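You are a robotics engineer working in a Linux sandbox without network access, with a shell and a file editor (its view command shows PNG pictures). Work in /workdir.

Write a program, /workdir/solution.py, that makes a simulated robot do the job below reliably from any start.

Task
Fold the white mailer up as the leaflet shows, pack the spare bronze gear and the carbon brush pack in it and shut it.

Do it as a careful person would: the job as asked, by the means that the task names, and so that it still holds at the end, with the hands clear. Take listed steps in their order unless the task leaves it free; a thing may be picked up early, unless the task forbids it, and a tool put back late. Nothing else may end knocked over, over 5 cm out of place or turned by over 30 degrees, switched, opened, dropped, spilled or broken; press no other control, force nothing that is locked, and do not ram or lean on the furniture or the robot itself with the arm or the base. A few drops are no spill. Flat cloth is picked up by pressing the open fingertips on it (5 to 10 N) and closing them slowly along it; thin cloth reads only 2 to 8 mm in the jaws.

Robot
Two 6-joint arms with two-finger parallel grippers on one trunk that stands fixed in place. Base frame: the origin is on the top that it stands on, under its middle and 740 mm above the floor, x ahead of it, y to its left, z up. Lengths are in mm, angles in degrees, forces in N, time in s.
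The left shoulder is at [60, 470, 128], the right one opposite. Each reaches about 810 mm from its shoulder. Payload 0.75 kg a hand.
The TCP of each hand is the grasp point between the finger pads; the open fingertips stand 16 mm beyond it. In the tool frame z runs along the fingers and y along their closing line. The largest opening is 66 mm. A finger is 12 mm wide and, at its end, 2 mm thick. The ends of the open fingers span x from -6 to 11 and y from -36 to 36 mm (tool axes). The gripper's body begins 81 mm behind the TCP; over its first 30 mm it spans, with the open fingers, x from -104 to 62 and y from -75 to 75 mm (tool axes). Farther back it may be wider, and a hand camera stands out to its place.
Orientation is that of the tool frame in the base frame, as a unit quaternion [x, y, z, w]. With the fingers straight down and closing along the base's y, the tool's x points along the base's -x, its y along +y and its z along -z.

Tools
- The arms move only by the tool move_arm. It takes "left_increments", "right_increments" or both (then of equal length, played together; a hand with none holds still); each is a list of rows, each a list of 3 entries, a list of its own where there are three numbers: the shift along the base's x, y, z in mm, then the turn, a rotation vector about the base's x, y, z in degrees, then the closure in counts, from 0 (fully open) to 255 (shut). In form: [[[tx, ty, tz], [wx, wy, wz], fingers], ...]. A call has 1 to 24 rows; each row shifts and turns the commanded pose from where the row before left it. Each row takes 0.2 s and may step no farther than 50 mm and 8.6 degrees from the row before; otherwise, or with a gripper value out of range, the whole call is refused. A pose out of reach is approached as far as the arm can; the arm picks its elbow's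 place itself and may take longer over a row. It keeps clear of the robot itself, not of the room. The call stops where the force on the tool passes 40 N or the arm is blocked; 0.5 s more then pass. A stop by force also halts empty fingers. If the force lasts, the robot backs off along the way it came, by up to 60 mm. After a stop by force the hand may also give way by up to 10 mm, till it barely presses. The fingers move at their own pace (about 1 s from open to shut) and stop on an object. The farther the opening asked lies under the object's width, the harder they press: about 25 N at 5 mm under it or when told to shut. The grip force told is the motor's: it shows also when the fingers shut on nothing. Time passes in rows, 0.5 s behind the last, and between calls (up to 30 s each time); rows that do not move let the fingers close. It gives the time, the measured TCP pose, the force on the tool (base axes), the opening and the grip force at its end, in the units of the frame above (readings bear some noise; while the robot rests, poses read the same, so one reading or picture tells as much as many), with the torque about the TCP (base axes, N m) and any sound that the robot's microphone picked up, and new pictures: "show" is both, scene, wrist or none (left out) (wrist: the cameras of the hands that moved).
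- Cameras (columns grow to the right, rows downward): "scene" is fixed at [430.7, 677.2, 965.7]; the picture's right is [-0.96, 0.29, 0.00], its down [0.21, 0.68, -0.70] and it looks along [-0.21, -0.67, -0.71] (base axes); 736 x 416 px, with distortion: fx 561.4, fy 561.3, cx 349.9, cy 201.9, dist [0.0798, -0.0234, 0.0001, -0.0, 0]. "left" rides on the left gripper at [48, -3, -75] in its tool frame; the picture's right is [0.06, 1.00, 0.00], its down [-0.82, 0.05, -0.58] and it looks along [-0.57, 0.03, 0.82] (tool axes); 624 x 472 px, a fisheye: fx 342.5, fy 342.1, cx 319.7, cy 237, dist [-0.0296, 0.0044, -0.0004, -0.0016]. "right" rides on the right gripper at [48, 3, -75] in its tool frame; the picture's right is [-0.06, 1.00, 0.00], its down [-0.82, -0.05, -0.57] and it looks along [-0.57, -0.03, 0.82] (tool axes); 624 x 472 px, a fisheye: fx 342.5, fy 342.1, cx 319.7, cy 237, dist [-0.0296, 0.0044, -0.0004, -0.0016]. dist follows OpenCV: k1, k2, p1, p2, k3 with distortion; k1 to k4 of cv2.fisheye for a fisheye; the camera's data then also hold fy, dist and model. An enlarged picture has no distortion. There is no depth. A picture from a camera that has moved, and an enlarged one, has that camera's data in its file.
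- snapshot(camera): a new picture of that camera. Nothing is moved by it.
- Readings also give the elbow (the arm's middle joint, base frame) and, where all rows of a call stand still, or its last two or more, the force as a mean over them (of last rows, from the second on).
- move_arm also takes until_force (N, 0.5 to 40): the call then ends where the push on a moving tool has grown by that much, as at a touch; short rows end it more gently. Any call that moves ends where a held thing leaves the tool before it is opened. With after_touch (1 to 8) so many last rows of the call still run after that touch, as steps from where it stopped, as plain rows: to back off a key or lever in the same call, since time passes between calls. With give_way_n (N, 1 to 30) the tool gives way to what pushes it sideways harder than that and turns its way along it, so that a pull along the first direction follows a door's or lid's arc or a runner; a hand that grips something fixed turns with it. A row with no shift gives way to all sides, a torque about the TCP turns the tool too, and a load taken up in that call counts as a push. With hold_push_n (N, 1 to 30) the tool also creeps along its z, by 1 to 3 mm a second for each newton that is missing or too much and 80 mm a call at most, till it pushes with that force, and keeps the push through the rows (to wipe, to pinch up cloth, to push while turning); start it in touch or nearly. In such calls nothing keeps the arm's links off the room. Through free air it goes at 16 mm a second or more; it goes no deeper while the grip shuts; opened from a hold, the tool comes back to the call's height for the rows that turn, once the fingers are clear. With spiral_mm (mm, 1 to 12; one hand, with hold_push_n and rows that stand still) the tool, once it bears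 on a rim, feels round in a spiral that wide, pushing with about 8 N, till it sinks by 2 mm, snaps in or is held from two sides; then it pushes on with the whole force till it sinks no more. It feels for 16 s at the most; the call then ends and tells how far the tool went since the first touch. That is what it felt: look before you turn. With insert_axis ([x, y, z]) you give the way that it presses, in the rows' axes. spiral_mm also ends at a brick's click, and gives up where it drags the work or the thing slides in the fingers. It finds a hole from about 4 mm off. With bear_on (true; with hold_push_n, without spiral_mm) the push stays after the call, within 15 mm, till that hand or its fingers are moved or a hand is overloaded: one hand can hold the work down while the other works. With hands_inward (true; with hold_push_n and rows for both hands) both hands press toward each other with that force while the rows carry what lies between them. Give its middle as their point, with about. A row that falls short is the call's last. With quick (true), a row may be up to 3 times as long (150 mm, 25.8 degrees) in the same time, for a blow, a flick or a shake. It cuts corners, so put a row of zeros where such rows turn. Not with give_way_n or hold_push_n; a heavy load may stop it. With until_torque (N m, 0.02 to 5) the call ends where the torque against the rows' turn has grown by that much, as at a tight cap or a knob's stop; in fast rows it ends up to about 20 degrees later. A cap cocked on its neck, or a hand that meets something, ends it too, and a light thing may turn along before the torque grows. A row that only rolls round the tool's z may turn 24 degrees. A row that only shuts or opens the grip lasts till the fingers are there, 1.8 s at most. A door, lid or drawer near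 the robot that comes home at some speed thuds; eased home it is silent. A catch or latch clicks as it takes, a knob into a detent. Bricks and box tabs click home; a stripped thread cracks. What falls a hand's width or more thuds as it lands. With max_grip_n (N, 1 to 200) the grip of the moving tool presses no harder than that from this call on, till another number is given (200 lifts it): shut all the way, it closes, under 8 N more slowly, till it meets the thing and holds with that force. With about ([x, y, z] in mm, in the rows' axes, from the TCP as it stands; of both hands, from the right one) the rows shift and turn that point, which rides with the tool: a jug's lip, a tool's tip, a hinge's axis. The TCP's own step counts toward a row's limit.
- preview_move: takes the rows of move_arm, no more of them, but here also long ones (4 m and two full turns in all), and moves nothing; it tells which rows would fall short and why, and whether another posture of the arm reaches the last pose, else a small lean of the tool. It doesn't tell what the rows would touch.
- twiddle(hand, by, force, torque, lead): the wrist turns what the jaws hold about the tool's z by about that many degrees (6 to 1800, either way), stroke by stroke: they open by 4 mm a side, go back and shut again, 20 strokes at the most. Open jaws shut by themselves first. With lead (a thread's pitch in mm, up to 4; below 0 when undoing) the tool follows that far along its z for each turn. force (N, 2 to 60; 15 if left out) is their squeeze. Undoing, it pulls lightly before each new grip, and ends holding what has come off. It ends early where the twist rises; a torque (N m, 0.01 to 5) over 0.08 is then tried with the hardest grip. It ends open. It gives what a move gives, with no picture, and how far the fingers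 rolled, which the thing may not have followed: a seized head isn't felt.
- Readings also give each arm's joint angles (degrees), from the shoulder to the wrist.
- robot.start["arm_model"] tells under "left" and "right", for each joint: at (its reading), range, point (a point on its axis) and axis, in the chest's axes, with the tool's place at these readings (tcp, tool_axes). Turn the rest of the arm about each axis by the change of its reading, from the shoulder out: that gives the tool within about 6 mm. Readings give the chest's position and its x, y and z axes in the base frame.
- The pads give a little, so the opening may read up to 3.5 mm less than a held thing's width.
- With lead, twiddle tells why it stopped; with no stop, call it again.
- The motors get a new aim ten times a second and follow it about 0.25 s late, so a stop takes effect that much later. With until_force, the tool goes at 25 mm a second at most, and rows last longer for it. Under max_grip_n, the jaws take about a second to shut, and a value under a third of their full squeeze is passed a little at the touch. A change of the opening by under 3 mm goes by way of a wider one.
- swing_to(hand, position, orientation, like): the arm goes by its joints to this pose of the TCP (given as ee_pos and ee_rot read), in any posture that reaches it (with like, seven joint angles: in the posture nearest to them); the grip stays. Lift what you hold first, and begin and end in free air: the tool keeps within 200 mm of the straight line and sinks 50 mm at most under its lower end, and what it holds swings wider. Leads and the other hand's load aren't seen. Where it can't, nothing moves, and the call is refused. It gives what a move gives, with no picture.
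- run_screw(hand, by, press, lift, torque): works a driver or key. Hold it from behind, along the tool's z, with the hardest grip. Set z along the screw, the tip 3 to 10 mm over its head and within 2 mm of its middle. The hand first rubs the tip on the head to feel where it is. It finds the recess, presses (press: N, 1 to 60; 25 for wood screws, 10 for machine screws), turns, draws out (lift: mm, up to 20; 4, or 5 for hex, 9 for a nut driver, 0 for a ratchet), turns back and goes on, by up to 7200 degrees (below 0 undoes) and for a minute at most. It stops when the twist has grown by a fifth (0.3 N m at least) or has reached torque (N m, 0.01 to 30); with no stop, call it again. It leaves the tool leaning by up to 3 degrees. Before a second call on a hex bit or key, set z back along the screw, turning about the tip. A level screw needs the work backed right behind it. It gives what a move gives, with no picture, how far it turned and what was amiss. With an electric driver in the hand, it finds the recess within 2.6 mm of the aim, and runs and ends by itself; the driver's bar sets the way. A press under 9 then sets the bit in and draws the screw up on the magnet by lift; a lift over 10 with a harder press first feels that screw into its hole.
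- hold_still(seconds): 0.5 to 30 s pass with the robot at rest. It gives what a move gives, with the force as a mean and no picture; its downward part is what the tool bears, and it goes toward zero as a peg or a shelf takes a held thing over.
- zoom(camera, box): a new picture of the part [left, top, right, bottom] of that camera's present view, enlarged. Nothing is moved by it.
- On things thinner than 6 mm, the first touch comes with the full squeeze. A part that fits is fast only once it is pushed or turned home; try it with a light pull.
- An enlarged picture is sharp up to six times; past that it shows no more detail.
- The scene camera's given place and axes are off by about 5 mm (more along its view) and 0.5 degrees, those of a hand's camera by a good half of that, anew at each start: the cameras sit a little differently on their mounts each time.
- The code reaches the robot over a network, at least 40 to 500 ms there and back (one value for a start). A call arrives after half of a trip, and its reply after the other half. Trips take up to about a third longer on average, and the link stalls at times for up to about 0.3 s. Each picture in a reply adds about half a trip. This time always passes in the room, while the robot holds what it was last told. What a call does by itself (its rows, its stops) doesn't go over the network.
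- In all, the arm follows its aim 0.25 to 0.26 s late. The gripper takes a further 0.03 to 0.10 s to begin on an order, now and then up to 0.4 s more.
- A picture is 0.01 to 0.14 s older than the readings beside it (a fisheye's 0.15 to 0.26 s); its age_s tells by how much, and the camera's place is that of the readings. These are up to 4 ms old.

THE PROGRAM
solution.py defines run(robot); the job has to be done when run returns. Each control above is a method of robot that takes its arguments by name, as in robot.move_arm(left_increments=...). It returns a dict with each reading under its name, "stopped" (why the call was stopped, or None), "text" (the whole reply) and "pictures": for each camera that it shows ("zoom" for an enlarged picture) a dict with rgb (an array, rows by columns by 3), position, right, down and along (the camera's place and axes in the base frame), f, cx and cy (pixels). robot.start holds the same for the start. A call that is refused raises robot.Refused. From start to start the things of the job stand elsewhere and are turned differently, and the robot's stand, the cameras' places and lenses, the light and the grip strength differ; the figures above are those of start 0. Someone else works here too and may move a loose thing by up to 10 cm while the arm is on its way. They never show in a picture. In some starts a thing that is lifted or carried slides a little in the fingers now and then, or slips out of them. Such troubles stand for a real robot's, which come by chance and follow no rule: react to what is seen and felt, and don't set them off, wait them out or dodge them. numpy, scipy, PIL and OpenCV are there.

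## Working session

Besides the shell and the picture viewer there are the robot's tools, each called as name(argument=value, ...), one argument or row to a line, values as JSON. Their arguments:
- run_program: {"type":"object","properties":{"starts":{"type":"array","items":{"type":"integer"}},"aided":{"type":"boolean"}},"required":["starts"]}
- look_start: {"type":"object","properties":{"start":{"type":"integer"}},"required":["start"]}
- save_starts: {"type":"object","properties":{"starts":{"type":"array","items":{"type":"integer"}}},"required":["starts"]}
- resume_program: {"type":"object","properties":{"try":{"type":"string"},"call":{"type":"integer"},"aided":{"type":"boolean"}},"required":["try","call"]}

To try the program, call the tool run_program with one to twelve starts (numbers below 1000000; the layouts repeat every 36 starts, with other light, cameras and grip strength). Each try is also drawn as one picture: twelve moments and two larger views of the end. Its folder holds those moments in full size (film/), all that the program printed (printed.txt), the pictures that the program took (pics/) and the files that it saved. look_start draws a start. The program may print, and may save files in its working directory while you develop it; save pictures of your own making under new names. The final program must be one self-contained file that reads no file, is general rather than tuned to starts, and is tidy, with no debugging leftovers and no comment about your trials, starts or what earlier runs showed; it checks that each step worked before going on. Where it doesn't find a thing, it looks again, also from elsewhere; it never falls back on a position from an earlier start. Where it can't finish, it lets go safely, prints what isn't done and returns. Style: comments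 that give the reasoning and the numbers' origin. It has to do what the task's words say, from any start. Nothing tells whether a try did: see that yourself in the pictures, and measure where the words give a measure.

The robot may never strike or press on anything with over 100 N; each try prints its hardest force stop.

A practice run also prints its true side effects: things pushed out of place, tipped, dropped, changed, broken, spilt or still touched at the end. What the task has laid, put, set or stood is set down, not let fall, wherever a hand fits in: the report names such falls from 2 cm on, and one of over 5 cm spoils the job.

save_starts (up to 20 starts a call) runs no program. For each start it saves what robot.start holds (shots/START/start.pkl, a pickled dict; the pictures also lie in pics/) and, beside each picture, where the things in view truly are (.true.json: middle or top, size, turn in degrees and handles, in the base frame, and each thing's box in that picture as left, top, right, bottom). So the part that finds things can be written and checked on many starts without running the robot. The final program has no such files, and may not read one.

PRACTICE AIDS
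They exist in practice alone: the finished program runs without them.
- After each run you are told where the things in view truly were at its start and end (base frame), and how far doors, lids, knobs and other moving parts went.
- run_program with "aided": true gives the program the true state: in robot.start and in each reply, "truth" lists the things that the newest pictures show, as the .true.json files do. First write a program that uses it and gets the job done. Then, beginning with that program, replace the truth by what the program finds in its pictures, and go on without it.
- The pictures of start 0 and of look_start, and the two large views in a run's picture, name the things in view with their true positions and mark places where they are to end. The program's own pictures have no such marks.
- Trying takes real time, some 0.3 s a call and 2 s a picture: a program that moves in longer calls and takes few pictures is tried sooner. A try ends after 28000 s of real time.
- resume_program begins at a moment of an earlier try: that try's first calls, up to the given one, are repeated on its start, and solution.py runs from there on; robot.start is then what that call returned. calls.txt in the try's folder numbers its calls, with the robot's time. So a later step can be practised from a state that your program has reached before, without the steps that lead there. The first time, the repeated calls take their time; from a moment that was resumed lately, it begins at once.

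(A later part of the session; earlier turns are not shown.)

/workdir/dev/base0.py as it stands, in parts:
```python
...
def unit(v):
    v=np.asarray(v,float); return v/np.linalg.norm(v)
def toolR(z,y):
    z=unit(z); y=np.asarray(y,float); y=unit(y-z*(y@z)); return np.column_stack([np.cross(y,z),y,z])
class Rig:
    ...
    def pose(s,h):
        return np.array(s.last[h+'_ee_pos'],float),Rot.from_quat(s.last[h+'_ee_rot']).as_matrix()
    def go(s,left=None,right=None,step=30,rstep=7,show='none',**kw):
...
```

run_program(
  starts=[9],
  aided=true,
)

```text
start 9: the program ran to its end; ended at 13 s after 12 calls; force stops 0; side effects: none; picture: runs/004_start9/film.png
truly, at the start (base frame, mm): white mailer middle [265.0, 104.0, 2.0], turned 69.0 degrees; spare bronze gear middle [68.0, -198.0, 8.0], turned 114.0 degrees; white mailer inside top [261.0, 105.0, 3.0], turned 69.0 degrees; carbon brush pack middle [339.0, -214.0, 9.0], turned 145.0 degrees; white mailer front wall middle [338.0, 76.0, 2.0], turned to 0.0 degrees (shut 90.0, open 0.0); white mailer right front ear middle [373.0, 171.0, 2.0], turned to -0.0 degrees (shut 90.0, open 0.0); white mailer right outer wall middle [305.0, 209.0, 2.0], turned to -0.0 degrees (shut 90.0, open 0.0); white mailer left front ear middle [301.0, -18.0, 2.0], turned to -0.0 degrees (shut 90.0, open 0.0); white mailer right wall top middle [316.0, 239.0, 2.0], turned to -0.0 degrees (shut 90.0, open 0.0); white mailer back wall middle [192.0, 132.0, 2.0], turned to -0.0 degrees (shut 90.0, open 0.0); white mailer left outer wall middle [225.0, -1.0, 2.0], turned to -0.0 degrees (shut 90.0, open 0.0); white mailer right back ear middle [229.0, 226.0, 2.0], turned to 0.0 degrees (shut 90.0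, open 0.0); white mailer right inner wall middle [328.0, 269.0, 2.0], turned to -0.0 degrees (shut 90.0, open 0.0); white mailer left wall top middle [214.0, -32.0, 2.0], turned to -0.0 degrees (shut 90.0, open 0.0); white mailer left back ear middle [158.0, 36.0, 2.0], turned to 0.0 degrees (shut 90.0, open 0.0); white mailer left inner wall middle [203.0, -61.0, 2.0], turned to -0.0 degrees (shut 90.0, open 0.0)
truly, at the end (base frame, mm): white mailer middle [265.0, 104.0, 2.0], turned 69.0 degrees; spare bronze gear middle [68.0, -198.0, 8.0], turned 114.0 degrees; white mailer inside top [261.0, 105.0, 3.0], turned 69.0 degrees; carbon brush pack middle [339.0, -214.0, 9.0], turned 145.0 degrees; white mailer left outer wall middle [225.0, -1.0, 2.0], turned to -0.0 degrees (shut 90.0, open 0.0); white mailer left front ear middle [301.0, -18.0, 2.0], turned to -0.0 degrees (shut 90.0, open 0.0); white mailer left wall top middle [214.0, -32.0, 2.0], turned to -0.0 degrees (shut 90.0, open 0.0); white mailer left inner wall middle [203.0, -61.0, 2.0], turned to -0.0 degrees (shut 90.0, open 0.0); white mailer front wall middle [338.0, 76.0, 2.0], turned to 0.0 degrees (shut 90.0, open 0.0); white mailer left back ear middle [158.0, 36.0, 2.0], turned to 0.0 degrees (shut 90.0, open 0.0); white mailer back wall middle [192.0, 132.0, 2.0], turned to -0.0 degrees (shut 90.0, open 0.0); white mailer left lid wing middle [88.0, 72.0, 2.0], turned to 0.0 degrees (shut 90.0, open 0.0); white mailer right front ear middle [373.0, 171.0, 2.0], turned to -0.0 degrees (shut 90.0, open 0.0); white mailer lid middle [121.0, 159.0, 2.0], turned to -0.0 degrees (shut 90.0, open 0.0); white mailer right outer wall middle [305.0, 209.0, 2.0], turned to -0.0 degrees (shut 90.0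, open 0.0); white mailer right back ear middle [229.0, 226.0, 2.0], turned to 0.0 degrees (shut 90.0, open 0.0)
truly, parts that move: white mailer front wall turns from 90 (shut) to 0 (open) degrees: 0 at the start, 0 to 0 on the way, 0 at the end; white mailer right front ear turns from 90 (shut) to 0 (open) degrees: -0 at the start, -0 to -0 on the way, -0 at the end; white mailer right outer wall turns from 90 (shut) to 0 (open) degrees: -0 at the start, -0 to -0 on the way, -0 at the end; white mailer left front ear turns from 90 (shut) to 0 (open) degrees: -0 at the start, -0 to -0 on the way, -0 at the end; white mailer right wall top turns from 90 (shut) to 0 (open) degrees: -0 at the start, -0 to -0 on the way, -0 at the end; white mailer back wall turns from 90 (shut) to 0 (open) degrees: -0 at the start, -0 to -0 on the way, -0 at the end; white mailer left outer wall turns from 90 (shut) to 0 (open) degrees: -0 at the start, -0 to -0 on the way, -0 at the end; white mailer right back ear turns from 90 (shut) to 0 (open) degrees: 0 at the start, 0 to 0 on the way, 0 at the end
t 1.6 err [-0.2  0.4  0. ] [ 0.1  0.1 -0. ] F [-0.3, 0.5, -0.1] q [42.2, 12.9, 0.0, 77.5, 0.2, 90.6, 41.9]
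left t 2.4 err [0.3 0.3 0.2] [-0.  -0.1 -0. ] F [-2.8, 6.5, -2.8] q [52.7, 19.7, 0.0, 67.6, -0.1, 93.7, 52.4]
right t 2.4 err [-0.2  0.4  0. ] [ 0.1  0.1 -0. ] F [-1.6, -1.3, 0.0] q [42.2, 12.9, 0.0, 77.5, 0.2, 90.6, 41.9]
clock: 2.4
left_ee_pos: [335.0, 109.8, 204.9]
left_ee_rot: [0.003, 1.0, 0.007, -0.004]
left_force: [-2.8, 6.5, -2.8]
left_mean force: [-3.02, 5.01, -2.44]
left_moment: [-0.22, -0.03, -0.01]
left_width: 66.0
left_gripper_force: 0.1
left_joint angles: [52.7, 19.7, 0.0, 67.6, -0.1, 93.7, 52.4]
left_elbow: [154.9, 345.0, 390.0]
right_ee_pos: [372.3, -186.6, 205.5]
right_ee_rot: [-0.002, 1.0, -0.004, -0.007]
right_force: [-1.6, -1.3, 0.0]
right_mean force: [-0.6, -0.39, 0.06]
right_moment: [-0.04, -0.03, -0.05]
right_width: 66.0
right_gripper_force: 0.0
right_joint angles: [42.2, 12.9, 0.0, 77.5, 0.2, 90.6, 41.9]
right_elbow: [153.1, -386.0, 406.9]
left joints allow a turn about the tool's z of: [220.0, -120.0]
right joints allow a turn about the tool's z of: [130.0, -210.0]
chest position: [-0.1, 0.1, 128.1]
chest axes: [[1.0, 0.0, 0.0], [0.0, 1.0, 0.0], [0.0, 0.0, 1.0]]
left t 5.2 err [ 2.8 -1.7 -0.1] [-0.5  0.3  0.1] F [9.1, -1.4, 2.2] q [7.1, -6.2, 0.0, 93.0, 0.5, 93.5, 7.1]
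right t 5.2 err [ 2.3 -0.1 -1. ] [ 0.3  0.2 -0.2] F [11.0, 1.5, 2.8] q [6.8, -6.4, 0.0, 93.3, 0.3, 93.3, 7.0]
left t 9.1 err [-2.4  4.5  0.3] [0.7 1.5 0. ] F [-6.2, 9.3, -2.3] q [57.4, 6.3, 0.0, 95.5, 7.4, 70.3, -34.4]
left t 10.6 err [ 0.1 -2.  -0.8] [ 0.3  1.7 -0.2] F [7.5, -8.5, 1.4] q [47.5, -7.2, 0.0, 111.8, 9.2, 68.6, -45.4]
left t 12.8 err [-1.8  3.2  0.6] [ 0.3  1.5 -0.2] F [-5.8, 13.2, -4.5] q [63.8, 23.5, 0.0, 70.5, 6.4, 77.0, -27.3]
clock: 12.8
left_ee_pos: [263.2, 7.2, 162.6]
left_ee_rot: [0.704, 0.703, -0.077, 0.058]
left_force: [-5.8, 13.2, -4.5]
left_moment: [-0.24, -0.01, -0.01]
left_width: 66.0
left_gripper_force: 0.0
left_joint angles: [63.8, 23.5, 0.0, 70.5, 6.4, 77.0, -27.3]
left_elbow: [137.2, 313.9, 378.9]
right_ee_pos: [380.9, -430.4, 249.1]
right_ee_rot: [0.002, 1.0, 0.003, -0.002]
right_force: [6.6, 1.3, 2.4]
right_moment: [-0.06, -0.18, 0.02]
right_width: 66.0
right_gripper_force: 0.1
right_joint angles: [6.8, -6.5, 0.0, 93.5, 0.4, 93.4, 7.0]
right_elbow: [85.2, -467.0, 432.8]
left joints allow a turn about the tool's z of: [140.0, -200.0]
chest position: [-0.1, 0.1, 128.1]
chest axes: [[1.0, 0.0, 0.0], [0.0, 1.0, 0.0], [0.0, 0.0, 1.0]]
```

```bash
cd /workdir; ls runs/004_start9/pics | grep png; cat > dev/mont.py <<'E'
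import cv2,sys,numpy as np,glob
# usage: mont.py ncols scale files...
nc=int(sys.argv[1]); sc=float(sys.argv[2]); fs=sys.argv[3:]
ims=[cv2.imread(f) for f in fs]
H=max(i.shape[0] for i in ims);W=max(i.shape[1] for i in ims)
out=[]
for f,i in zip(fs,ims):
    o=np.zeros((H,W,3),np.uint8);o[:i.shape[0],:i.shape[1]]=i
    o=cv2.resize(o,None,fx=sc,fy=sc,interpolation=cv2.INTER_AREA)
    cv2.putText(o,f.split('/')[-1][:-4],(3,14),0,0.5,(0,255,255),1);out.append(o)
while len(out)%nc: out.append(np.zeros_like(out[0]))
cv2.imwrite('/tmp/a.png',np.vstack([np.hstack(out[i:i+nc]) for i in range(0,len(out),nc)]))
E
python3 dev/mont.py 2 1 runs/004_start9/pics/*zoom.png runs/004_start9/pics/01[12]_left.png runs/004_start9/pics/010_scene.png
```

```text
000_left.png
000_right.png
000_scene.png
004_scene.png
005_zoom.png
006_zoom.png
007_zoom.png
008_zoom.png
009_zoom.png
010_left.png
010_scene.png
011_left.png
011_scene.png
012_left.png
012_scene.png
```

View /tmp/a.png

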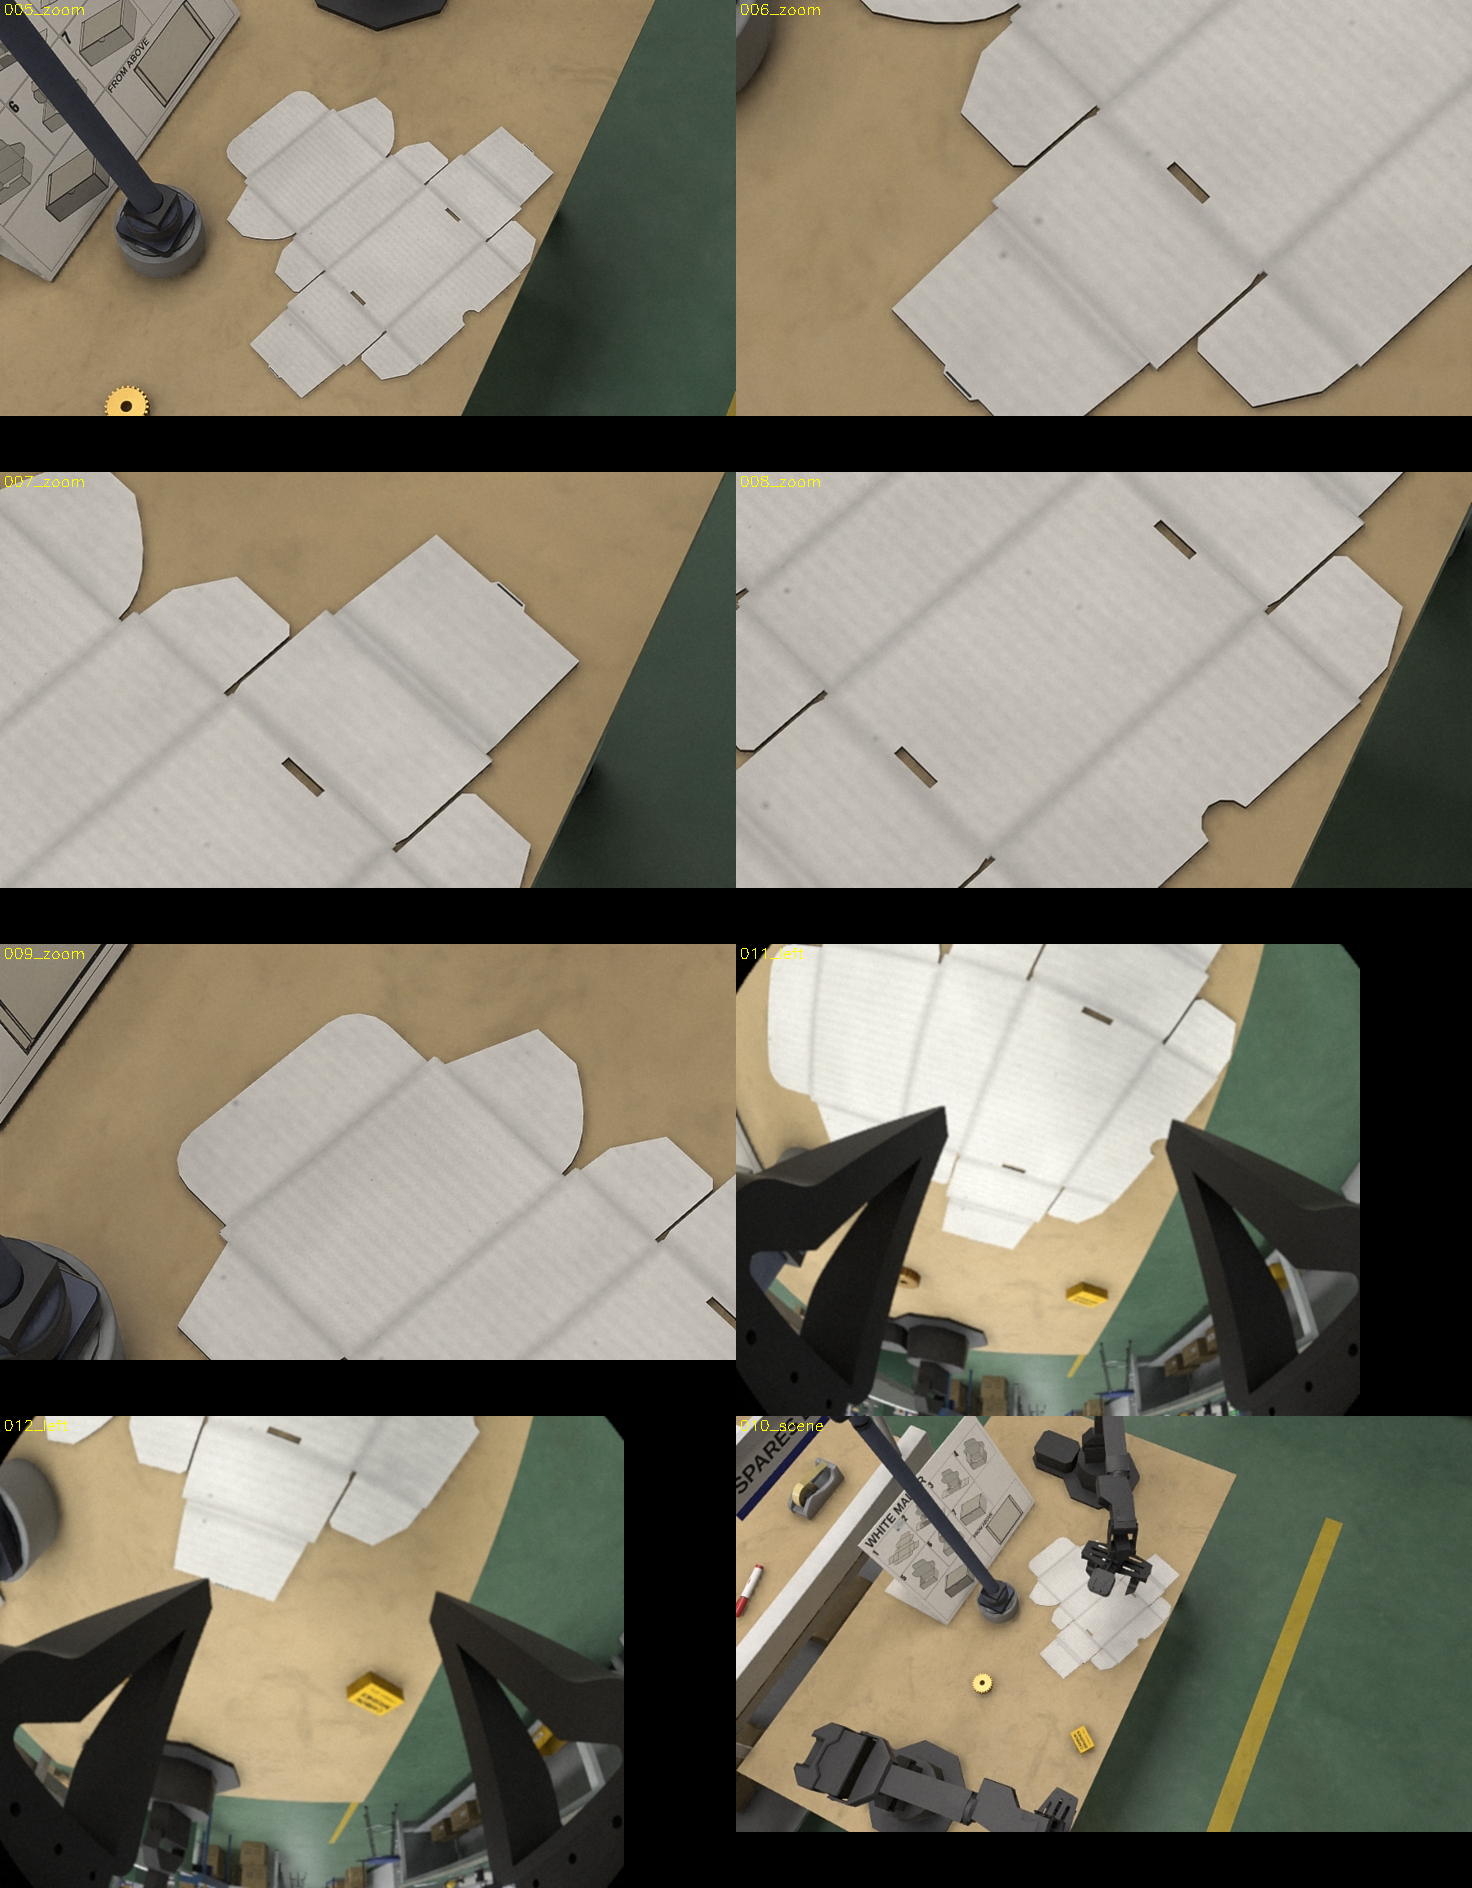

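```bash
cd /workdir; cat > dev/cam.py <<'E'
import numpy as np, cv2, json
def load(p):
    c=json.load(open(p+'.json'))
    c={k:(np.array(v,float) if isinstance(v,list) else v) for k,v in c.items()}
    c['rgb']=cv2.imread(p+'.png')[:,:,::-1].copy(); return c
def project(c,P):
    d=np.asarray(P,float)-c['position']; x=d@c['right'];y=d@c['down'];z=d@c['along']
    m=c.get('model')
    if m=='fisheye':
        r=np.hypot(x,y)+1e-9; t=np.arctan2(r,z);k=c['dist'];t2=t*t
        s=t*(1+t2*(k[0]+t2*(k[1]+t2*(k[2]+t2*k[3]))))/r; x=x*s;y=y*s
    else:
        x=x/z;y=y/z
        if m=='radial':
            k=c['dist'];r2=x*x+y*y;s=1+r2*(k[0]+r2*(k[1]+r2*k[4]))
            x,y=x*s+2*k[2]*x*y+k[3]*(r2+2*x*x),y*s+k[2]*(r2+2*y*y)+2*k[3]*x*y
    return np.stack([x*c['f']+c['cx'],y*c.get('fy',c['f'])+c['cy']],-1)
E
cat > /tmp/r.py <<'E'
import sys; sys.path.insert(0,'/workdir/dev')
from cam import *
a=np.radians(69);U=np.array([np.cos(a),np.sin(a),0]);V=np.array([-np.sin(a),np.cos(a),0]);c0=np.array([265,104,2.5])
S=4
u,v=np.meshgrid(np.arange(-230,230,1/S),np.arange(280,-130,-1/S))
P=c0+u[...,None]*U+v[...,None]*V
out=None
for n in range(5,10):
    c=load(f'runs/004_start9/pics/{n:03d}_zoom'); p=project(c,P).astype(np.float32)
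    im=cv2.remap(c['rgb'],p[...,0],p[...,1],cv2.INTER_CUBIC)
    ok=(p[...,0]>2)&(p[...,0]<733)&(p[...,1]>2)&(p[...,1]<413)
    if out is None: out=im
    else: out[ok]=im[ok]
cv2.imwrite('/tmp/rect.png',out[:,:,::-1])
f=out.astype(float); m=((f[...,2]/(f[...,0]+1)>0.8)&(f[...,2]>110)).astype(np.uint8)
n,l=cv2.connectedComponents(m); m=(l==l[280*S,230*S]).astype(np.uint8)
cs,_=cv2.findContours(m,cv2.RETR_CCOMP,cv2.CHAIN_APPROX_NONE)
for k in cs:
    if cv2.contourArea(k)<300: continue
    q=cv2.approxPolyDP(k,2.5,True)[:,0]/S
    print([(round(x-230,1),round(280-y,1)) for x,y in q.tolist()])
cv2.imwrite('/tmp/a.png',cv2.resize(out[:,:,::-1],None,fx=.6,fy=.6,interpolation=cv2.INTER_AREA))
E
python3 /tmp/r.py
```

```text
[(-64.8, 236.8), (-71.8, 232.2), (-77.0, 224.8), (-78.5, 216.2), (-78.2, 188.0), (-83.8, 186.8), (-83.8, 180.5), (-131.0, 163.2), (-131.0, 135.8), (-124.8, 126.2), (-114.8, 113.8), (-105.8, 105.5), (-98.2, 100.5), (-90.8, 97.5), (-83.5, 96.5), (-83.0, 94.5), (-89.8, 94.0), (-91.2, 91.2), (-109.8, 90.0), (-134.5, 75.5), (-134.2, 43.5), (-130.2, 39.2), (-90.8, 39.2), (-90.5, 37.0), (-94.0, 36.0), (-99.0, 37.5), (-150.8, 37.2), (-151.8, 36.8), (-151.8, 33.0), (-212.5, 30.0), (-212.8, -3.0), (-215.8, -5.2), (-215.5, -21.0), (-213.0, -22.5), (-212.5, -24.0), (-212.2, -55.0), (-151.5, -58.8), (-151.0, -63.0), (-98.0, -62.5), (-92.8, -61.0), (-92.2, -62.0), (-90.5, -61.8), (-90.2, -64.5), (-123.2, -64.5), (-130.8, -65.5), (-133.8, -68.8), (-133.5, -101.0), (-108.5, -115.5), (-90.8, -116.5), (-89.8, -118.8), (-20.5, -118.2), (-19.0, -113.0), (-14.8, -108.8), (-10.5, -107.5), (-5.8, -108.2), (-3.0, -109.8), (0.0, -112.8), (1.5, -118.2), (70.2, -118.0), (71.0, -116.0), (89.8, -114.8), (114.2, -100.0), (114.0, -68.0), (110.0, -64.0), (70.2, -64.2), (70.0, -61.5), (73.2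, -60.8), (81.5, -62.2), (130.2, -62.0), (131.0, -57.8), (192.0, -54.8), (192.0, -22.0), (195.0, -19.5), (195.0, -4.8), (192.0, -1.8), (191.5, 30.8), (131.0, 33.5), (129.5, 37.8), (82.2, 38.0), (77.2, 37.8), (72.8, 36.2), (69.0, 37.2), (69.5, 39.8), (109.0, 39.8), (113.2, 44.2), (113.0, 75.5), (112.2, 76.5), (88.5, 90.2), (69.5, 91.5), (68.0, 94.2), (60.8, 94.8), (61.2, 96.8), (68.8, 97.8), (77.0, 101.2), (83.8, 105.8), (92.5, 114.0), (100.8, 124.0), (108.8, 136.8), (108.5, 163.0), (107.0, 164.5), (60.5, 181.2), (60.5, 186.5), (59.5, 187.8), (55.2, 188.2), (55.0, 218.0), (53.5, 224.8), (48.8, 232.0), (41.5, 236.8), (32.5, 238.5), (-57.8, 238.2)]
[(-214.8, -5.2), (-213.8, -6.5), (-214.2, -20.5), (-215.0, -20.0)]
[(-88.2, -1.5), (-83.8, -2.0), (-84.0, -23.5), (-88.5, -23.2)]
[(63.8, -1.2), (68.2, -1.5), (68.0, -23.2), (63.5, -22.8)]
```

View /tmp/a.png

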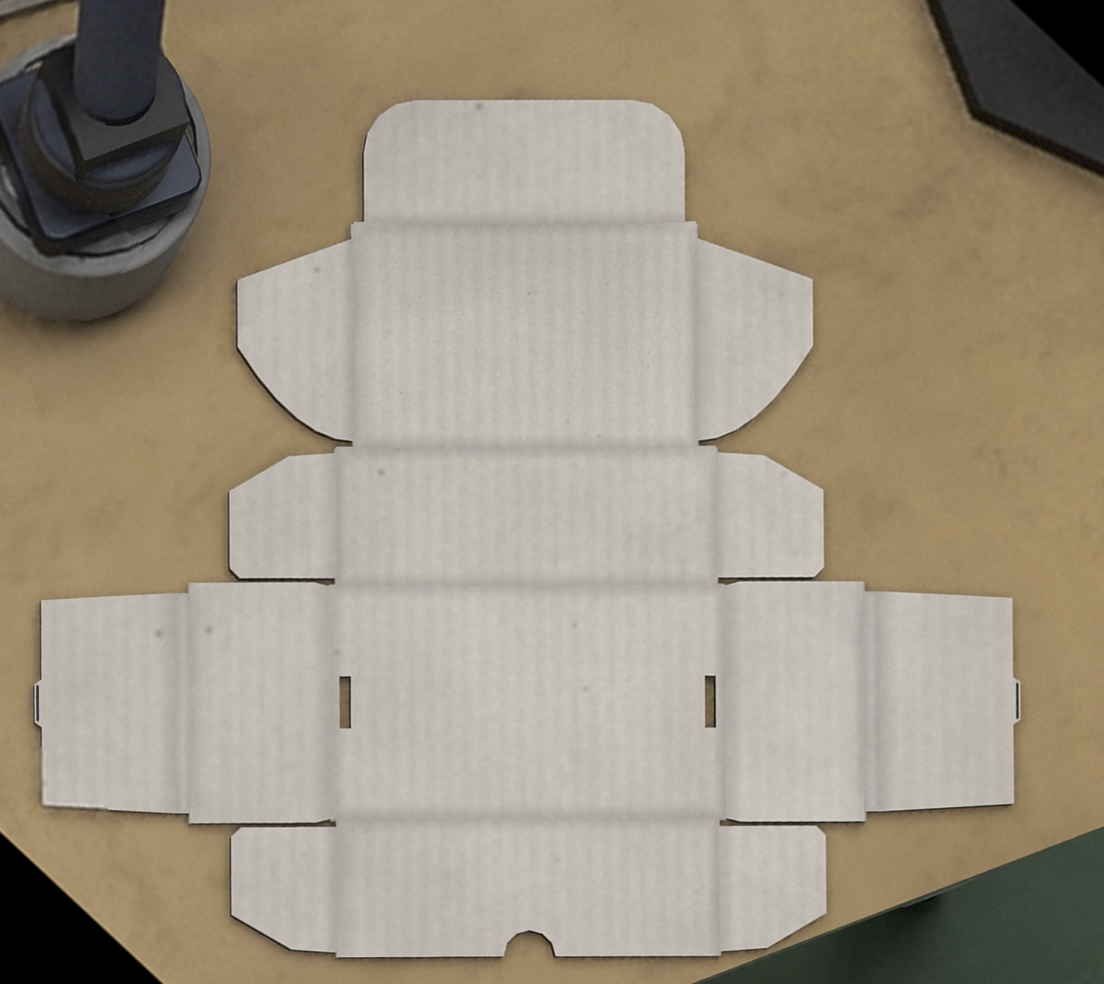

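```bash
cd /workdir; cat dev/base0.py > solution.py; cat >> solution.py <<'E'
def run(robot):
    g=Rig(robot)
    cam=robot.start['pictures']['scene']
    def px(P):
        d=P-cam['position']; return np.array([d@cam['right'],d@cam['down']])/(d@cam['along'])*cam['f']+[cam['cx'],cam['cy']]
    P=np.array([300,-60,200.])
    w=unit(P-cam['position'])
    z=np.array([0.,1,-1.]); z=unit(z-w*(z@w))
    z=np.array([-.2,1,-.55]); z=unit(z-w*(z@w))
    print(w,z)
    out=[]
    for y,gr in((np.cross(z,w),0),(np.cross(z,w),255),(w,255),(-w,255))[:3]:
        R=toolR(z,y)
        if len(out)==0 and R[1,0]>0: pass
        g.go(right=(P,R,gr)); g.go(right=(P,R,gr)); 
        for back,wd in((40,75),(90,150)):
            x,yy=px(P-back*z)
            r=robot.zoom(camera='scene',box=[int(x-wd),int(yy-wd*.565),int(x+wd),int(yy+wd*.565)])
            out.append((g.pose('right'),g.last['right_width'],r['pictures']['zoom']))
        robot.snapshot(camera='right')
    pickle.dump(out,open('o.pkl','wb'))
E
```

```text
(no output)
```

run_program(
  starts=[25],
)

```text
start 25: the program ran to its end; ended at 12 s after 15 calls; force stops 0; side effects: none; picture: runs/005_start25/film.png
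truly, at the start (base frame, mm): white mailer middle [213.0, 17.0, 2.0], turned 119.0 degrees; spare bronze gear middle [250.0, -226.0, 8.0], turned -122.0 degrees; white mailer inside top [210.0, 15.0, 3.0], turned 119.0 degrees; carbon brush pack middle [0.0, -201.0, 9.0], turned -167.0 degrees; white mailer left inner wall middle [299.0, -138.0, 2.0], turned to -0.0 degrees (shut 90.0, open 0.0); white mailer left wall top middle [283.0, -110.0, 2.0], turned to -0.0 degrees (shut 90.0, open 0.0); white mailer left back ear middle [195.0, -109.0, 2.0], turned to 0.0 degrees (shut 90.0, open 0.0); white mailer left outer wall middle [268.0, -82.0, 2.0], turned to -0.0 degrees (shut 90.0, open 0.0); white mailer left lid wing middle [123.0, -139.0, 2.0], turned to 0.0 degrees (shut 90.0, open 0.0); white mailer left front ear middle [329.0, -35.0, 2.0], turned to -0.0 degrees (shut 90.0, open 0.0); white mailer right front ear middle [232.0, 142.0, 2.0], turned to -0.0 degrees (shut 90.0, open 0.0); white mailer right inner wall middle [128.0, 171.0, 2.0], turned to -0.0 degrees (shut 90.0, open 0.0)
truly, at the end (base frame, mm): white mailer middle [213.0, 17.0, 2.0], turned 119.0 degrees; spare bronze gear middle [250.0, -226.0, 8.0], turned -122.0 degrees; white mailer inside top [210.0, 15.0, 3.0], turned 119.0 degrees; carbon brush pack middle [0.0, -201.0, 9.0], turned -167.0 degrees; white mailer left outer wall middle [268.0, -82.0, 2.0], turned to -0.0 degrees (shut 90.0, open 0.0); white mailer left front ear middle [329.0, -35.0, 2.0], turned to -0.0 degrees (shut 90.0, open 0.0); white mailer left wall top middle [283.0, -110.0, 2.0], turned to -0.0 degrees (shut 90.0, open 0.0); white mailer left inner wall middle [299.0, -138.0, 2.0], turned to -0.0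 degrees (shut 90.0, open 0.0); white mailer left back ear middle [195.0, -109.0, 2.0], turned to 0.0 degrees (shut 90.0, open 0.0); white mailer front wall middle [282.0, 54.0, 2.0], turned to 0.0 degrees (shut 90.0, open 0.0); white mailer back wall middle [145.0, -21.0, 2.0], turned to -0.0 degrees (shut 90.0, open 0.0); white mailer left lid wing middle [123.0, -139.0, 2.0], turned to 0.0 degrees (shut 90.0, open 0.0); white mailer right front ear middle [232.0, 142.0, 2.0], turned to -0.0 degrees (shut 90.0, open 0.0); white mailer lid middle [78.0, -58.0, 2.0], turned to -0.0 degrees (shut 90.0, open 0.0); white mailer right outer wall middle [159.0, 115.0, 2.0], turned to -0.0 degrees (shut 90.0, open 0.0); white mailer right back ear middle [98.0, 68.0, 2.0], turned to 0.0 degrees (shut 90.0, open 0.0)
truly, parts that move: white mailer left inner wall turns from 90 (shut) to 0 (open) degrees: -0 at the start, -0 to -0 on the way, -0 at the end; white mailer left wall top turns from 90 (shut) to 0 (open) degrees: -0 at the start, -0 to -0 on the way, -0 at the end; white mailer left back ear turns from 90 (shut) to 0 (open) degrees: 0 at the start, 0 to 0 on the way, 0 at the end; white mailer left outer wall turns from 90 (shut) to 0 (open) degrees: -0 at the start, -0 to -0 on the way, -0 at the end; white mailer left lid wing turns from 90 (shut) to 0 (open) degrees: 0 at the start, 0 to 0 on the way, 0 at the end; white mailer left front ear turns from 90 (shut) to 0 (open) degrees: -0 at the start, -0 to -0 on the way, -0 at the end; white mailer right front ear turns from 90 (shut) to 0 (open) degrees: -0 at the start, -0 to -0 on the way, -0 at the end; white mailer right inner wall turns from 90 (shut) to 0 (open) degrees: -0 at the start, -0 to -0 on the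 way, -0 at the end
[-0.2826695  -0.60427479 -0.74494961] [-0.20776328  0.79675609 -0.56746291]
right t 3.4 err [-1.2 -4.3 -4. ] [-0.7  0.8 -0.5] F [-8.0, -6.7, -2.3] q [41.4, 6.7, 0.0, 104.5, 61.3, 56.7, -67.7]
right t 4.2 err [-1.1 -3.7 -3.5] [-0.3  0.8 -0. ] F [-8.7, -8.2, -0.7] q [41.4, 7.0, 0.0, 104.2, 61.5, 57.0, -67.9]
right t 6.3 err [-1.1 -2.8 -3. ] [-0.1  0.7 -0. ] F [-2.7, -3.5, 0.4] q [41.4, 7.0, 0.0, 104.2, 61.7, 57.0, -68.2]
right t 7.1 err [-1.1 -2.8 -2.9] [-0.1  0.7 -0. ] F [-2.5, -3.4, 0.5] q [41.4, 7.0, 0.0, 104.1, 61.7, 56.9, -68.2]
right t 10.8 err [-1.5 -3.1 -4. ] [-1.2  1.4  0.5] F [-6.2, -6.7, -1.9] q [41.4, 7.4, 0.0, 103.3, 60.5, 57.9, -156.7]
right t 11.6 err [-1.4 -3.1 -4.1] [-1.2  1.4  0.5] F [-6.0, -6.3, -1.7] q [41.4, 7.4, 0.0, 103.3, 60.4, 57.9, -156.7]
```

```bash
cd /workdir; cat > /tmp/r.py <<'E'
import sys,pickle; sys.path.insert(0,'/workdir/dev')
from cam import *
o=pickle.load(open('runs/005_start25/o.pkl','rb'))
ims=[]
for i in (1,3,5):
    (p,R),w,c=o[i]; S=3
    a,b=np.meshgrid(np.arange(-110,110,1/S),np.arange(-210,30,1/S))
    ax=R[:,1] if i<4 else R[:,0]
    P=p+a[...,None]*ax+b[...,None]*R[:,2]
    q=project(c,P).astype(np.float32); im=cv2.remap(c['rgb'],q[...,0],q[...,1],cv2.INTER_CUBIC)
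    q=project(o[i-1][2],P).astype(np.float32); im2=cv2.remap(o[i-1][2]['rgb'],q[...,0],q[...,1],cv2.INTER_CUBIC)
    ok=(q[...,0]>2)&(q[...,0]<733)&(q[...,1]>2)&(q[...,1]<413); im[ok]=im2[ok]
    im=(255*(im/255.)**.6).astype(np.uint8)[:,:,::-1].copy()
    for t in range(-100,101,20):
        cv2.line(im,((t+110)*S,0),((t+110)*S,12),(0,0,255));cv2.putText(im,str(t),((t+110)*S-12,24),0,.4,(0,0,255))
    for t in range(-200,21,20):
        cv2.line(im,(0,(t+210)*S),(12,(t+210)*S),(0,0,255));cv2.putText(im,str(t),(14,(t+210)*S+4),0,.4,(0,0,255))
    for t in range(-100,101,20):
        for s in range(-200,21,20): cv2.circle(im,((t+110)*S,(s+210)*S),1,(0,0,255),-1)
    ims.append(im); print(w)
cv2.imwrite('/tmp/a.png',np.hstack(ims))
E
python3 /tmp/r.py
```

```text
65.9
0.0
0.0
```

View /tmp/a.png

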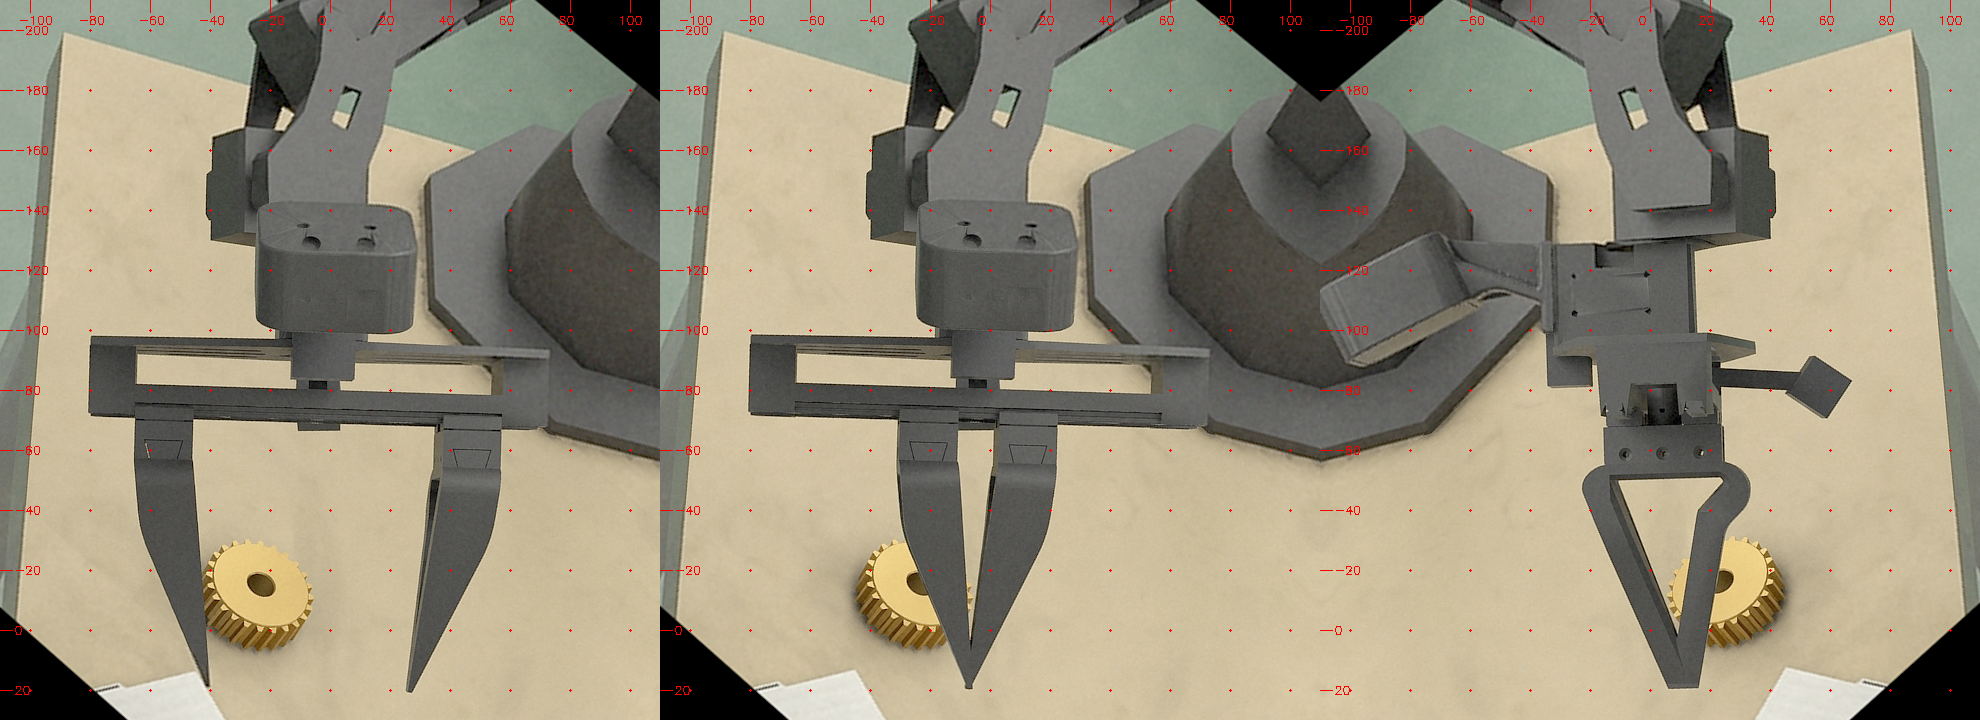

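```bash
cd /workdir
cat > dev/base1.py <<'E'
import numpy as np, cv2, pickle
from scipy.spatial.transform import Rotation as Rot
def unit(v):
    v=np.asarray(v,float); return v/np.linalg.norm(v)
def toolR(z,y):
    z=unit(z); y=np.asarray(y,float); y=unit(y-z*(y@z)); return np.column_stack([np.cross(y,z),y,z])
TIP=np.array([2.5,0,16.])
HANDS=('left','right')
class Rig:
    def __init__(s,robot):
        s.r=robot; s.last=robot.start
        s.cmd={h:s.pose(h) for h in HANDS}
        s.grip={h:(0 if s.last[h+'_width']>60 else 255) for h in HANDS}
        s.off={h:np.zeros(3) for h in HANDS}
        s.T={}
        s.frame()
    def frame(s):
        for t in s.last.get('truth',[]):
            if t['name']=='white mailer':
                a=np.radians(t['yaw']); s.M=np.array([[np.cos(a),-np.sin(a),0],[np.sin(a),np.cos(a),0],[0,0,1]]); s.c=np.array(t['centre'])*[1,1,0]
    def pose(s,h):
        return np.array(s.last[h+'_ee_pos'],float),Rot.from_quat(s.last[h+'_ee_rot']).as_matrix()
    def tip(s,h):
        p,R=s.pose(h); return s.M.T@(p+R@TIP+s.off[h]-s.c)
    def W(s,h,t):
        R=s.M@t[1]; return (s.c+s.M@np.array(t[0],float)-R@TIP-s.off[h],R)+tuple(t[2:])
    def rows(s,h,pts,step,rstep):
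        out=[]
        for t in pts:
            t=s.W(h,t); p,R=s.cmd[h]
            rv=Rot.from_matrix(t[1]@R.T).as_rotvec(degrees=True)
            n=max(1,int(np.ceil(np.linalg.norm(t[0]-p)/step)),int(np.ceil(np.linalg.norm(rv)/rstep)))
            if len(t)>2: s.grip[h]=t[2]
            out+=[[((t[0]-p)/n).tolist(),(rv/n).tolist(),s.grip[h]]]*n
            s.cmd[h]=t[:2]
        return out
    def go(s,left=None,right=None,step=25,rstep=7,show='none',tag='',**kw):
        T={h:(t if isinstance(t,list) else [t]) for h,t in(('left',left),('right',right)) if t is not None}
        rows={h:s.rows(h,t,step,rstep) for h,t in T.items()}
        n=max(map(len,rows.values()))
        for h in rows: rows[h]+=[[[0,0,0],[0,0,0],s.grip[h]]]*(n-len(rows[h]))
        for i in range(0,n,24):
            s.last=s.r.move_arm(**{h+'_increments':r[i:i+24] for h,r in rows.items()},show=show if i+24>=n else 'none',**kw)
            if s.last['stopped']:
                print('  STOP',s.last['stopped'])
                for h in T: s.cmd[h]=s.pose(h)
                break
        o=f"[{s.last['clock']}] {tag}"
        for h in T:
            p,R=s.pose(h)
            o+=f" {h[0]} tip{np.round(s.tip(h),1)} e{np.round(s.M.T@(p-s.cmd[h][0]),1)} F{np.round(s.M.T@s.last[h+'_force'])}"
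        print(o)
        extra=[l for l in s.last['text'].split('\n') if not l.startswith(('clock','left','right','chest'))]
        if extra: print('   ',extra)
        if show!='none': s.state()
        return s.last
    def state(s):
        o=[]
        for t in s.last.get('truth',[]):
            n=t['name']
            if n=='white mailer': o.append(f"M{t['centre']} y{t['yaw']} t{t['tilt']}")
            elif 'now' in t and abs(t['now'])>.6: o.append(''.join(w[0] for w in n.split()[2:])+f"={t['now']:.0f}")
        print('      ',' '.join(o))
def lean(side,deg,roll=0):
    # hand comes from the side (+1: +u), leaning deg from vertical; roll 0: jaws close along v
    a=np.radians(deg); z=[-side*np.sin(a),0,-np.cos(a)]
    R=toolR(z,[0,-side,0])
    return R@Rot.from_euler('z',roll,degrees=True).as_matrix()
E
cat dev/base1.py > solution.py; cat >> solution.py <<'E'
def run(robot):
    g=Rig(robot)
    L=lean(1,35); R=lean(-1,40,90)
    print(g.M@L,g.M@R)
    g.go(left=([45,0,120],L,255),right=([-225,25,120],R,255),show='both')
    g.go(left=([45,0,25],L),right=([-225,25,25],R),show='both')
    g.go(left=([45,0,-15],L),step=4,until_force=6)
    z=g.tip('left')[2]; g.off['left'][2]+=3-z
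    g.go(left=([45,0,0],L),show='scene')
    g.go(right=([-225,25,-15],R),step=4,until_force=6)
    z=g.tip('right')[2]; g.off['right'][2]+=-z
    g.go(right=([-225,25,-1],R))
    g.go(right=([-190,25,-1],R),step=4,show='both')
    for a in (15,30,60,90):
        pts=[([-83-105*np.cos(np.radians(b)),25,105*np.sin(np.radians(b))],R) for b in np.arange(a-(15 if a<=30 else 30)+5,a+1,5)]
        g.go(right=pts,show='both',tag=f'a{a}')
    g.go(right=([-200,25,140],R),show='both')
    g.last=robot.hold_still(seconds=10); g.state()
E
```

```text
(no output)
```

run_program(
  starts=[32],
  aided=true,
)

```text
start 32: the program ran to its end; ended at 33 s after 13 calls; force stops 1, the hardest at 40 N; side effects: none; picture: runs/006_start32/film.png
truly, at the start (base frame, mm): white mailer middle [247.0, 25.0, 2.0], turned 93.0 degrees; spare bronze gear middle [277.0, -340.0, 8.0], turned -72.0 degrees; white mailer inside top [243.0, 25.0, 3.0], turned 93.0 degrees; carbon brush pack middle [60.0, -215.0, 9.0], turned 138.0 degrees; white mailer front wall middle [325.0, 29.0, 2.0], turned to 0.0 degrees (shut 90.0, open 0.0); white mailer left front ear middle [329.0, -72.0, 2.0], turned to -0.0 degrees (shut 90.0, open 0.0); white mailer left outer wall middle [253.0, -87.0, 2.0], turned to -0.0 degrees (shut 90.0, open 0.0); white mailer left wall top middle [254.0, -119.0, 2.0], turned to -0.0 degrees (shut 90.0, open 0.0); white mailer back wall middle [169.0, 22.0, 2.0], turned to -0.0 degrees (shut 90.0, open 0.0); white mailer left back ear middle [176.0, -79.0, 2.0], turned to 0.0 degrees (shut 90.0, open 0.0); white mailer left inner wall middle [256.0, -151.0, 2.0], turned to -0.0 degrees (shut 90.0, open 0.0); white mailer right front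 ear middle [319.0, 130.0, 2.0], turned to -0.0 degrees (shut 90.0, open 0.0); white mailer right outer wall middle [242.0, 138.0, 2.0], turned to -0.0 degrees (shut 90.0, open 0.0); white mailer right back ear middle [166.0, 123.0, 2.0], turned to 0.0 degrees (shut 90.0, open 0.0); white mailer right wall top middle [240.0, 170.0, 2.0], turned to -0.0 degrees (shut 90.0, open 0.0); white mailer lid middle [93.0, 18.0, 2.0], turned to -0.0 degrees (shut 90.0, open 0.0)
truly, at the end (base frame, mm): white mailer middle [248.0, 24.0, 2.0], turned 93.0 degrees; spare bronze gear middle [277.0, -340.0, 8.0], turned -72.0 degrees; white mailer inside top [244.0, 24.0, 3.0], turned 93.0 degrees; carbon brush pack middle [60.0, -215.0, 9.0], turned 138.0 degrees; white mailer right outer wall middle [243.0, 136.0, 2.0], turned to 0.0 degrees (shut 90.0, open 0.0); white mailer right back ear middle [167.0, 121.0, 2.0], turned to 0.0 degrees (shut 90.0, open 0.0); white mailer back wall middle [170.0, 20.0, 2.0], turned to -0.0 degrees (shut 90.0, open 0.0); white mailer right front ear middle [320.0, 129.0, 2.0], turned to 0.0 degrees (shut 90.0, open 0.0); white mailer right wall top middle [241.0, 169.0, 2.0], turned to -0.0 degrees (shut 90.0, open 0.0); white mailer front wall middle [326.0, 28.0, 2.0], turned to 0.1 degrees (shut 90.0, open 0.0); white mailer right inner wall middle [240.0, 200.0, 2.0], turned to -0.0 degrees (shut 90.0, open 0.0); white mailer left inner wall middle [257.0, -152.0, 2.0], turned to -0.0 degrees (shut 90.0, open 0.0); white mailer right lid wing middle [89.0, 109.0, 2.0], turned to 0.0 degrees (shut 90.0, open 0.0); white mailer lid middle [94.0, 16.0, 2.0], turned to 0.0 degrees (shut 90.0, open 0.0); white mailer left wall top middle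 [256.0, -121.0, 2.0], turned to -0.0 degrees (shut 90.0, open 0.0); white mailer left outer wall middle [254.0, -88.0, 2.0], turned to 0.0 degrees (shut 90.0, open 0.0)
truly, parts that move: white mailer front wall turns from 90 (shut) to 0 (open) degrees: 0 at the start, 0 to 0.1 on the way, 0.1 at the end; white mailer left front ear turns from 90 (shut) to 0 (open) degrees: -0 at the start, -0 to -0 on the way, -0 at the end; white mailer left outer wall turns from 90 (shut) to 0 (open) degrees: -0 at the start, -0 to -0 on the way, 0 at the end; white mailer left wall top turns from 90 (shut) to 0 (open) degrees: -0 at the start, -0 to -0 on the way, -0 at the end; white mailer back wall turns from 90 (shut) to 0 (open) degrees: -0 at the start, -0 to -0 on the way, -0 at the end; white mailer left back ear turns from 90 (shut) to 0 (open) degrees: 0 at the start, 0 to 0 on the way, 0 at the end; white mailer left inner wall turns from 90 (shut) to 0 (open) degrees: -0 at the start, -0 to -0 on the way, -0 at the end; white mailer right front ear turns from 90 (shut) to 0 (open) degrees: -0 at the start, -0 to -0 on the way, 0 at the end
r tip[-225.6   25.6  122.5] e[-0.6  0.7  2.4] F[-1. -1.  5.]
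       M[247.0, 25.0, 2.0] y93.0 t0
[5.0]  l tip[45.8  1.4 34.1] e[0.9 0.9 9.1] F[-2. -1.  5.] r tip[-225.3   26.9   29. ] e[-0.4  2.   3.9] F[ 1. -1.  4.]
       M[247.0, 25.0, 2.0] y93.0 t0
  STOP stopped in row 9 (left hand): the force on the tool changed by as much as was asked; the commanded pose now lies on the row's line, as far along as the tool got
[7.6]  l tip[45.9  1.3  6.5] e[0. 0. 0.] F[-2.  0. -5.]
    ["stopped in row 9 (left hand): the force on the tool changed by as much as was asked; the commanded pose now lies on the row's line, as far along as the tool got"]
[8.5]  l tip[44.2  0.3  2.8] e[-0.7  0.2  2.8] F[-4. -4.  3.]
       M[248.0, 24.0, 2.0] y93.0 t0
  STOP stopped in row 10 (right hand): the force on the tool changed by as much as was asked; the commanded pose now lies on the row's line, as far along as the tool got
[11.1]  r tip[-224.1   24.6    0.8] e[0. 0. 0.] F[ 1. -0. -3.]
    ["stopped in row 10 (right hand): the force on the tool changed by as much as was asked; the commanded pose now lies on the row's line, as far along as the tool got"]
[11.9]  r tip[-2.255e+02  2.590e+01  1.000e-01] e[-0.5  0.9  1.1] F[ 3. -1. -3.]
  STOP stopped in row 5 (right hand): the force on the tool passed its limit at 40 N (the readings are from after the stop); the commanded pose is now the measured one
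[13.5]  r tip[-218.8   24.2    2.2] e[0. 0. 0.] F[ 1. -1.  1.]
    ['stops so far: 1, the hardest at 40 N', 'stopped in row 5 (right hand): the force on the tool passed its limit at 40 N (the readings are from after the stop); the commanded pose is now the measured one']
       M[248.0, 24.0, 2.0] y93.0 t0
[15.0] a15 r tip[-190.9   26.7   18.8] e[-6.3  1.7 -8.2] F[ 1. -0. -8.]
    ['stops so far: 1, the hardest at 40 N']
       M[248.0, 24.0, 2.0] y93.0 t0
[16.3] a30 r tip[-179.9   26.3   43.2] e[-5.8  1.3 -9.1] F[ 1. -1. -8.]
    ['stops so far: 1, the hardest at 40 N']
       M[248.0, 24.0, 2.0] y93.0 t0
[18.2] a60 r tip[-140.8   27.4   83.2] e[-5.1  2.4 -7.6] F[-2.  3. -5.]
    ['stops so far: 1, the hardest at 40 N']
       M[248.0, 24.0, 2.0] y93.0 t0
[20.1] a90 r tip[-87.8  27.5 100. ] e[-4.6  2.5 -4.9] F[-7.  4.  0.]
    ['stops so far: 1, the hardest at 40 N']
       M[248.0, 24.0, 2.0] y93.0 t0
[21.8]  r tip[-200.2   25.8  135.3] e[-0.1  0.8 -4.6] F[ 6. -7. -0.]
    ['stops so far: 1, the hardest at 40 N']
       M[248.0, 24.0, 2.0] y93.0 t0
       M[248.0, 24.0, 2.0] y93.0 t0
```

```bash
cd /workdir; ls runs/006_start32/pics | grep png | tr '\n' ' '; python3 dev/mont.py 3 0.8 runs/006_start32/pics/00[28]_*.png
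```

```text
000_left.png 000_right.png 000_scene.png 001_left.png 001_right.png 001_scene.png 002_left.png 002_right.png 002_scene.png 004_scene.png 007_right.png 007_scene.png 008_right.png 008_scene.png 009_right.png 009_scene.png 010_right.png 010_scene.png 011_right.png 011_scene.png 012_right.png 012_scene.png 
```

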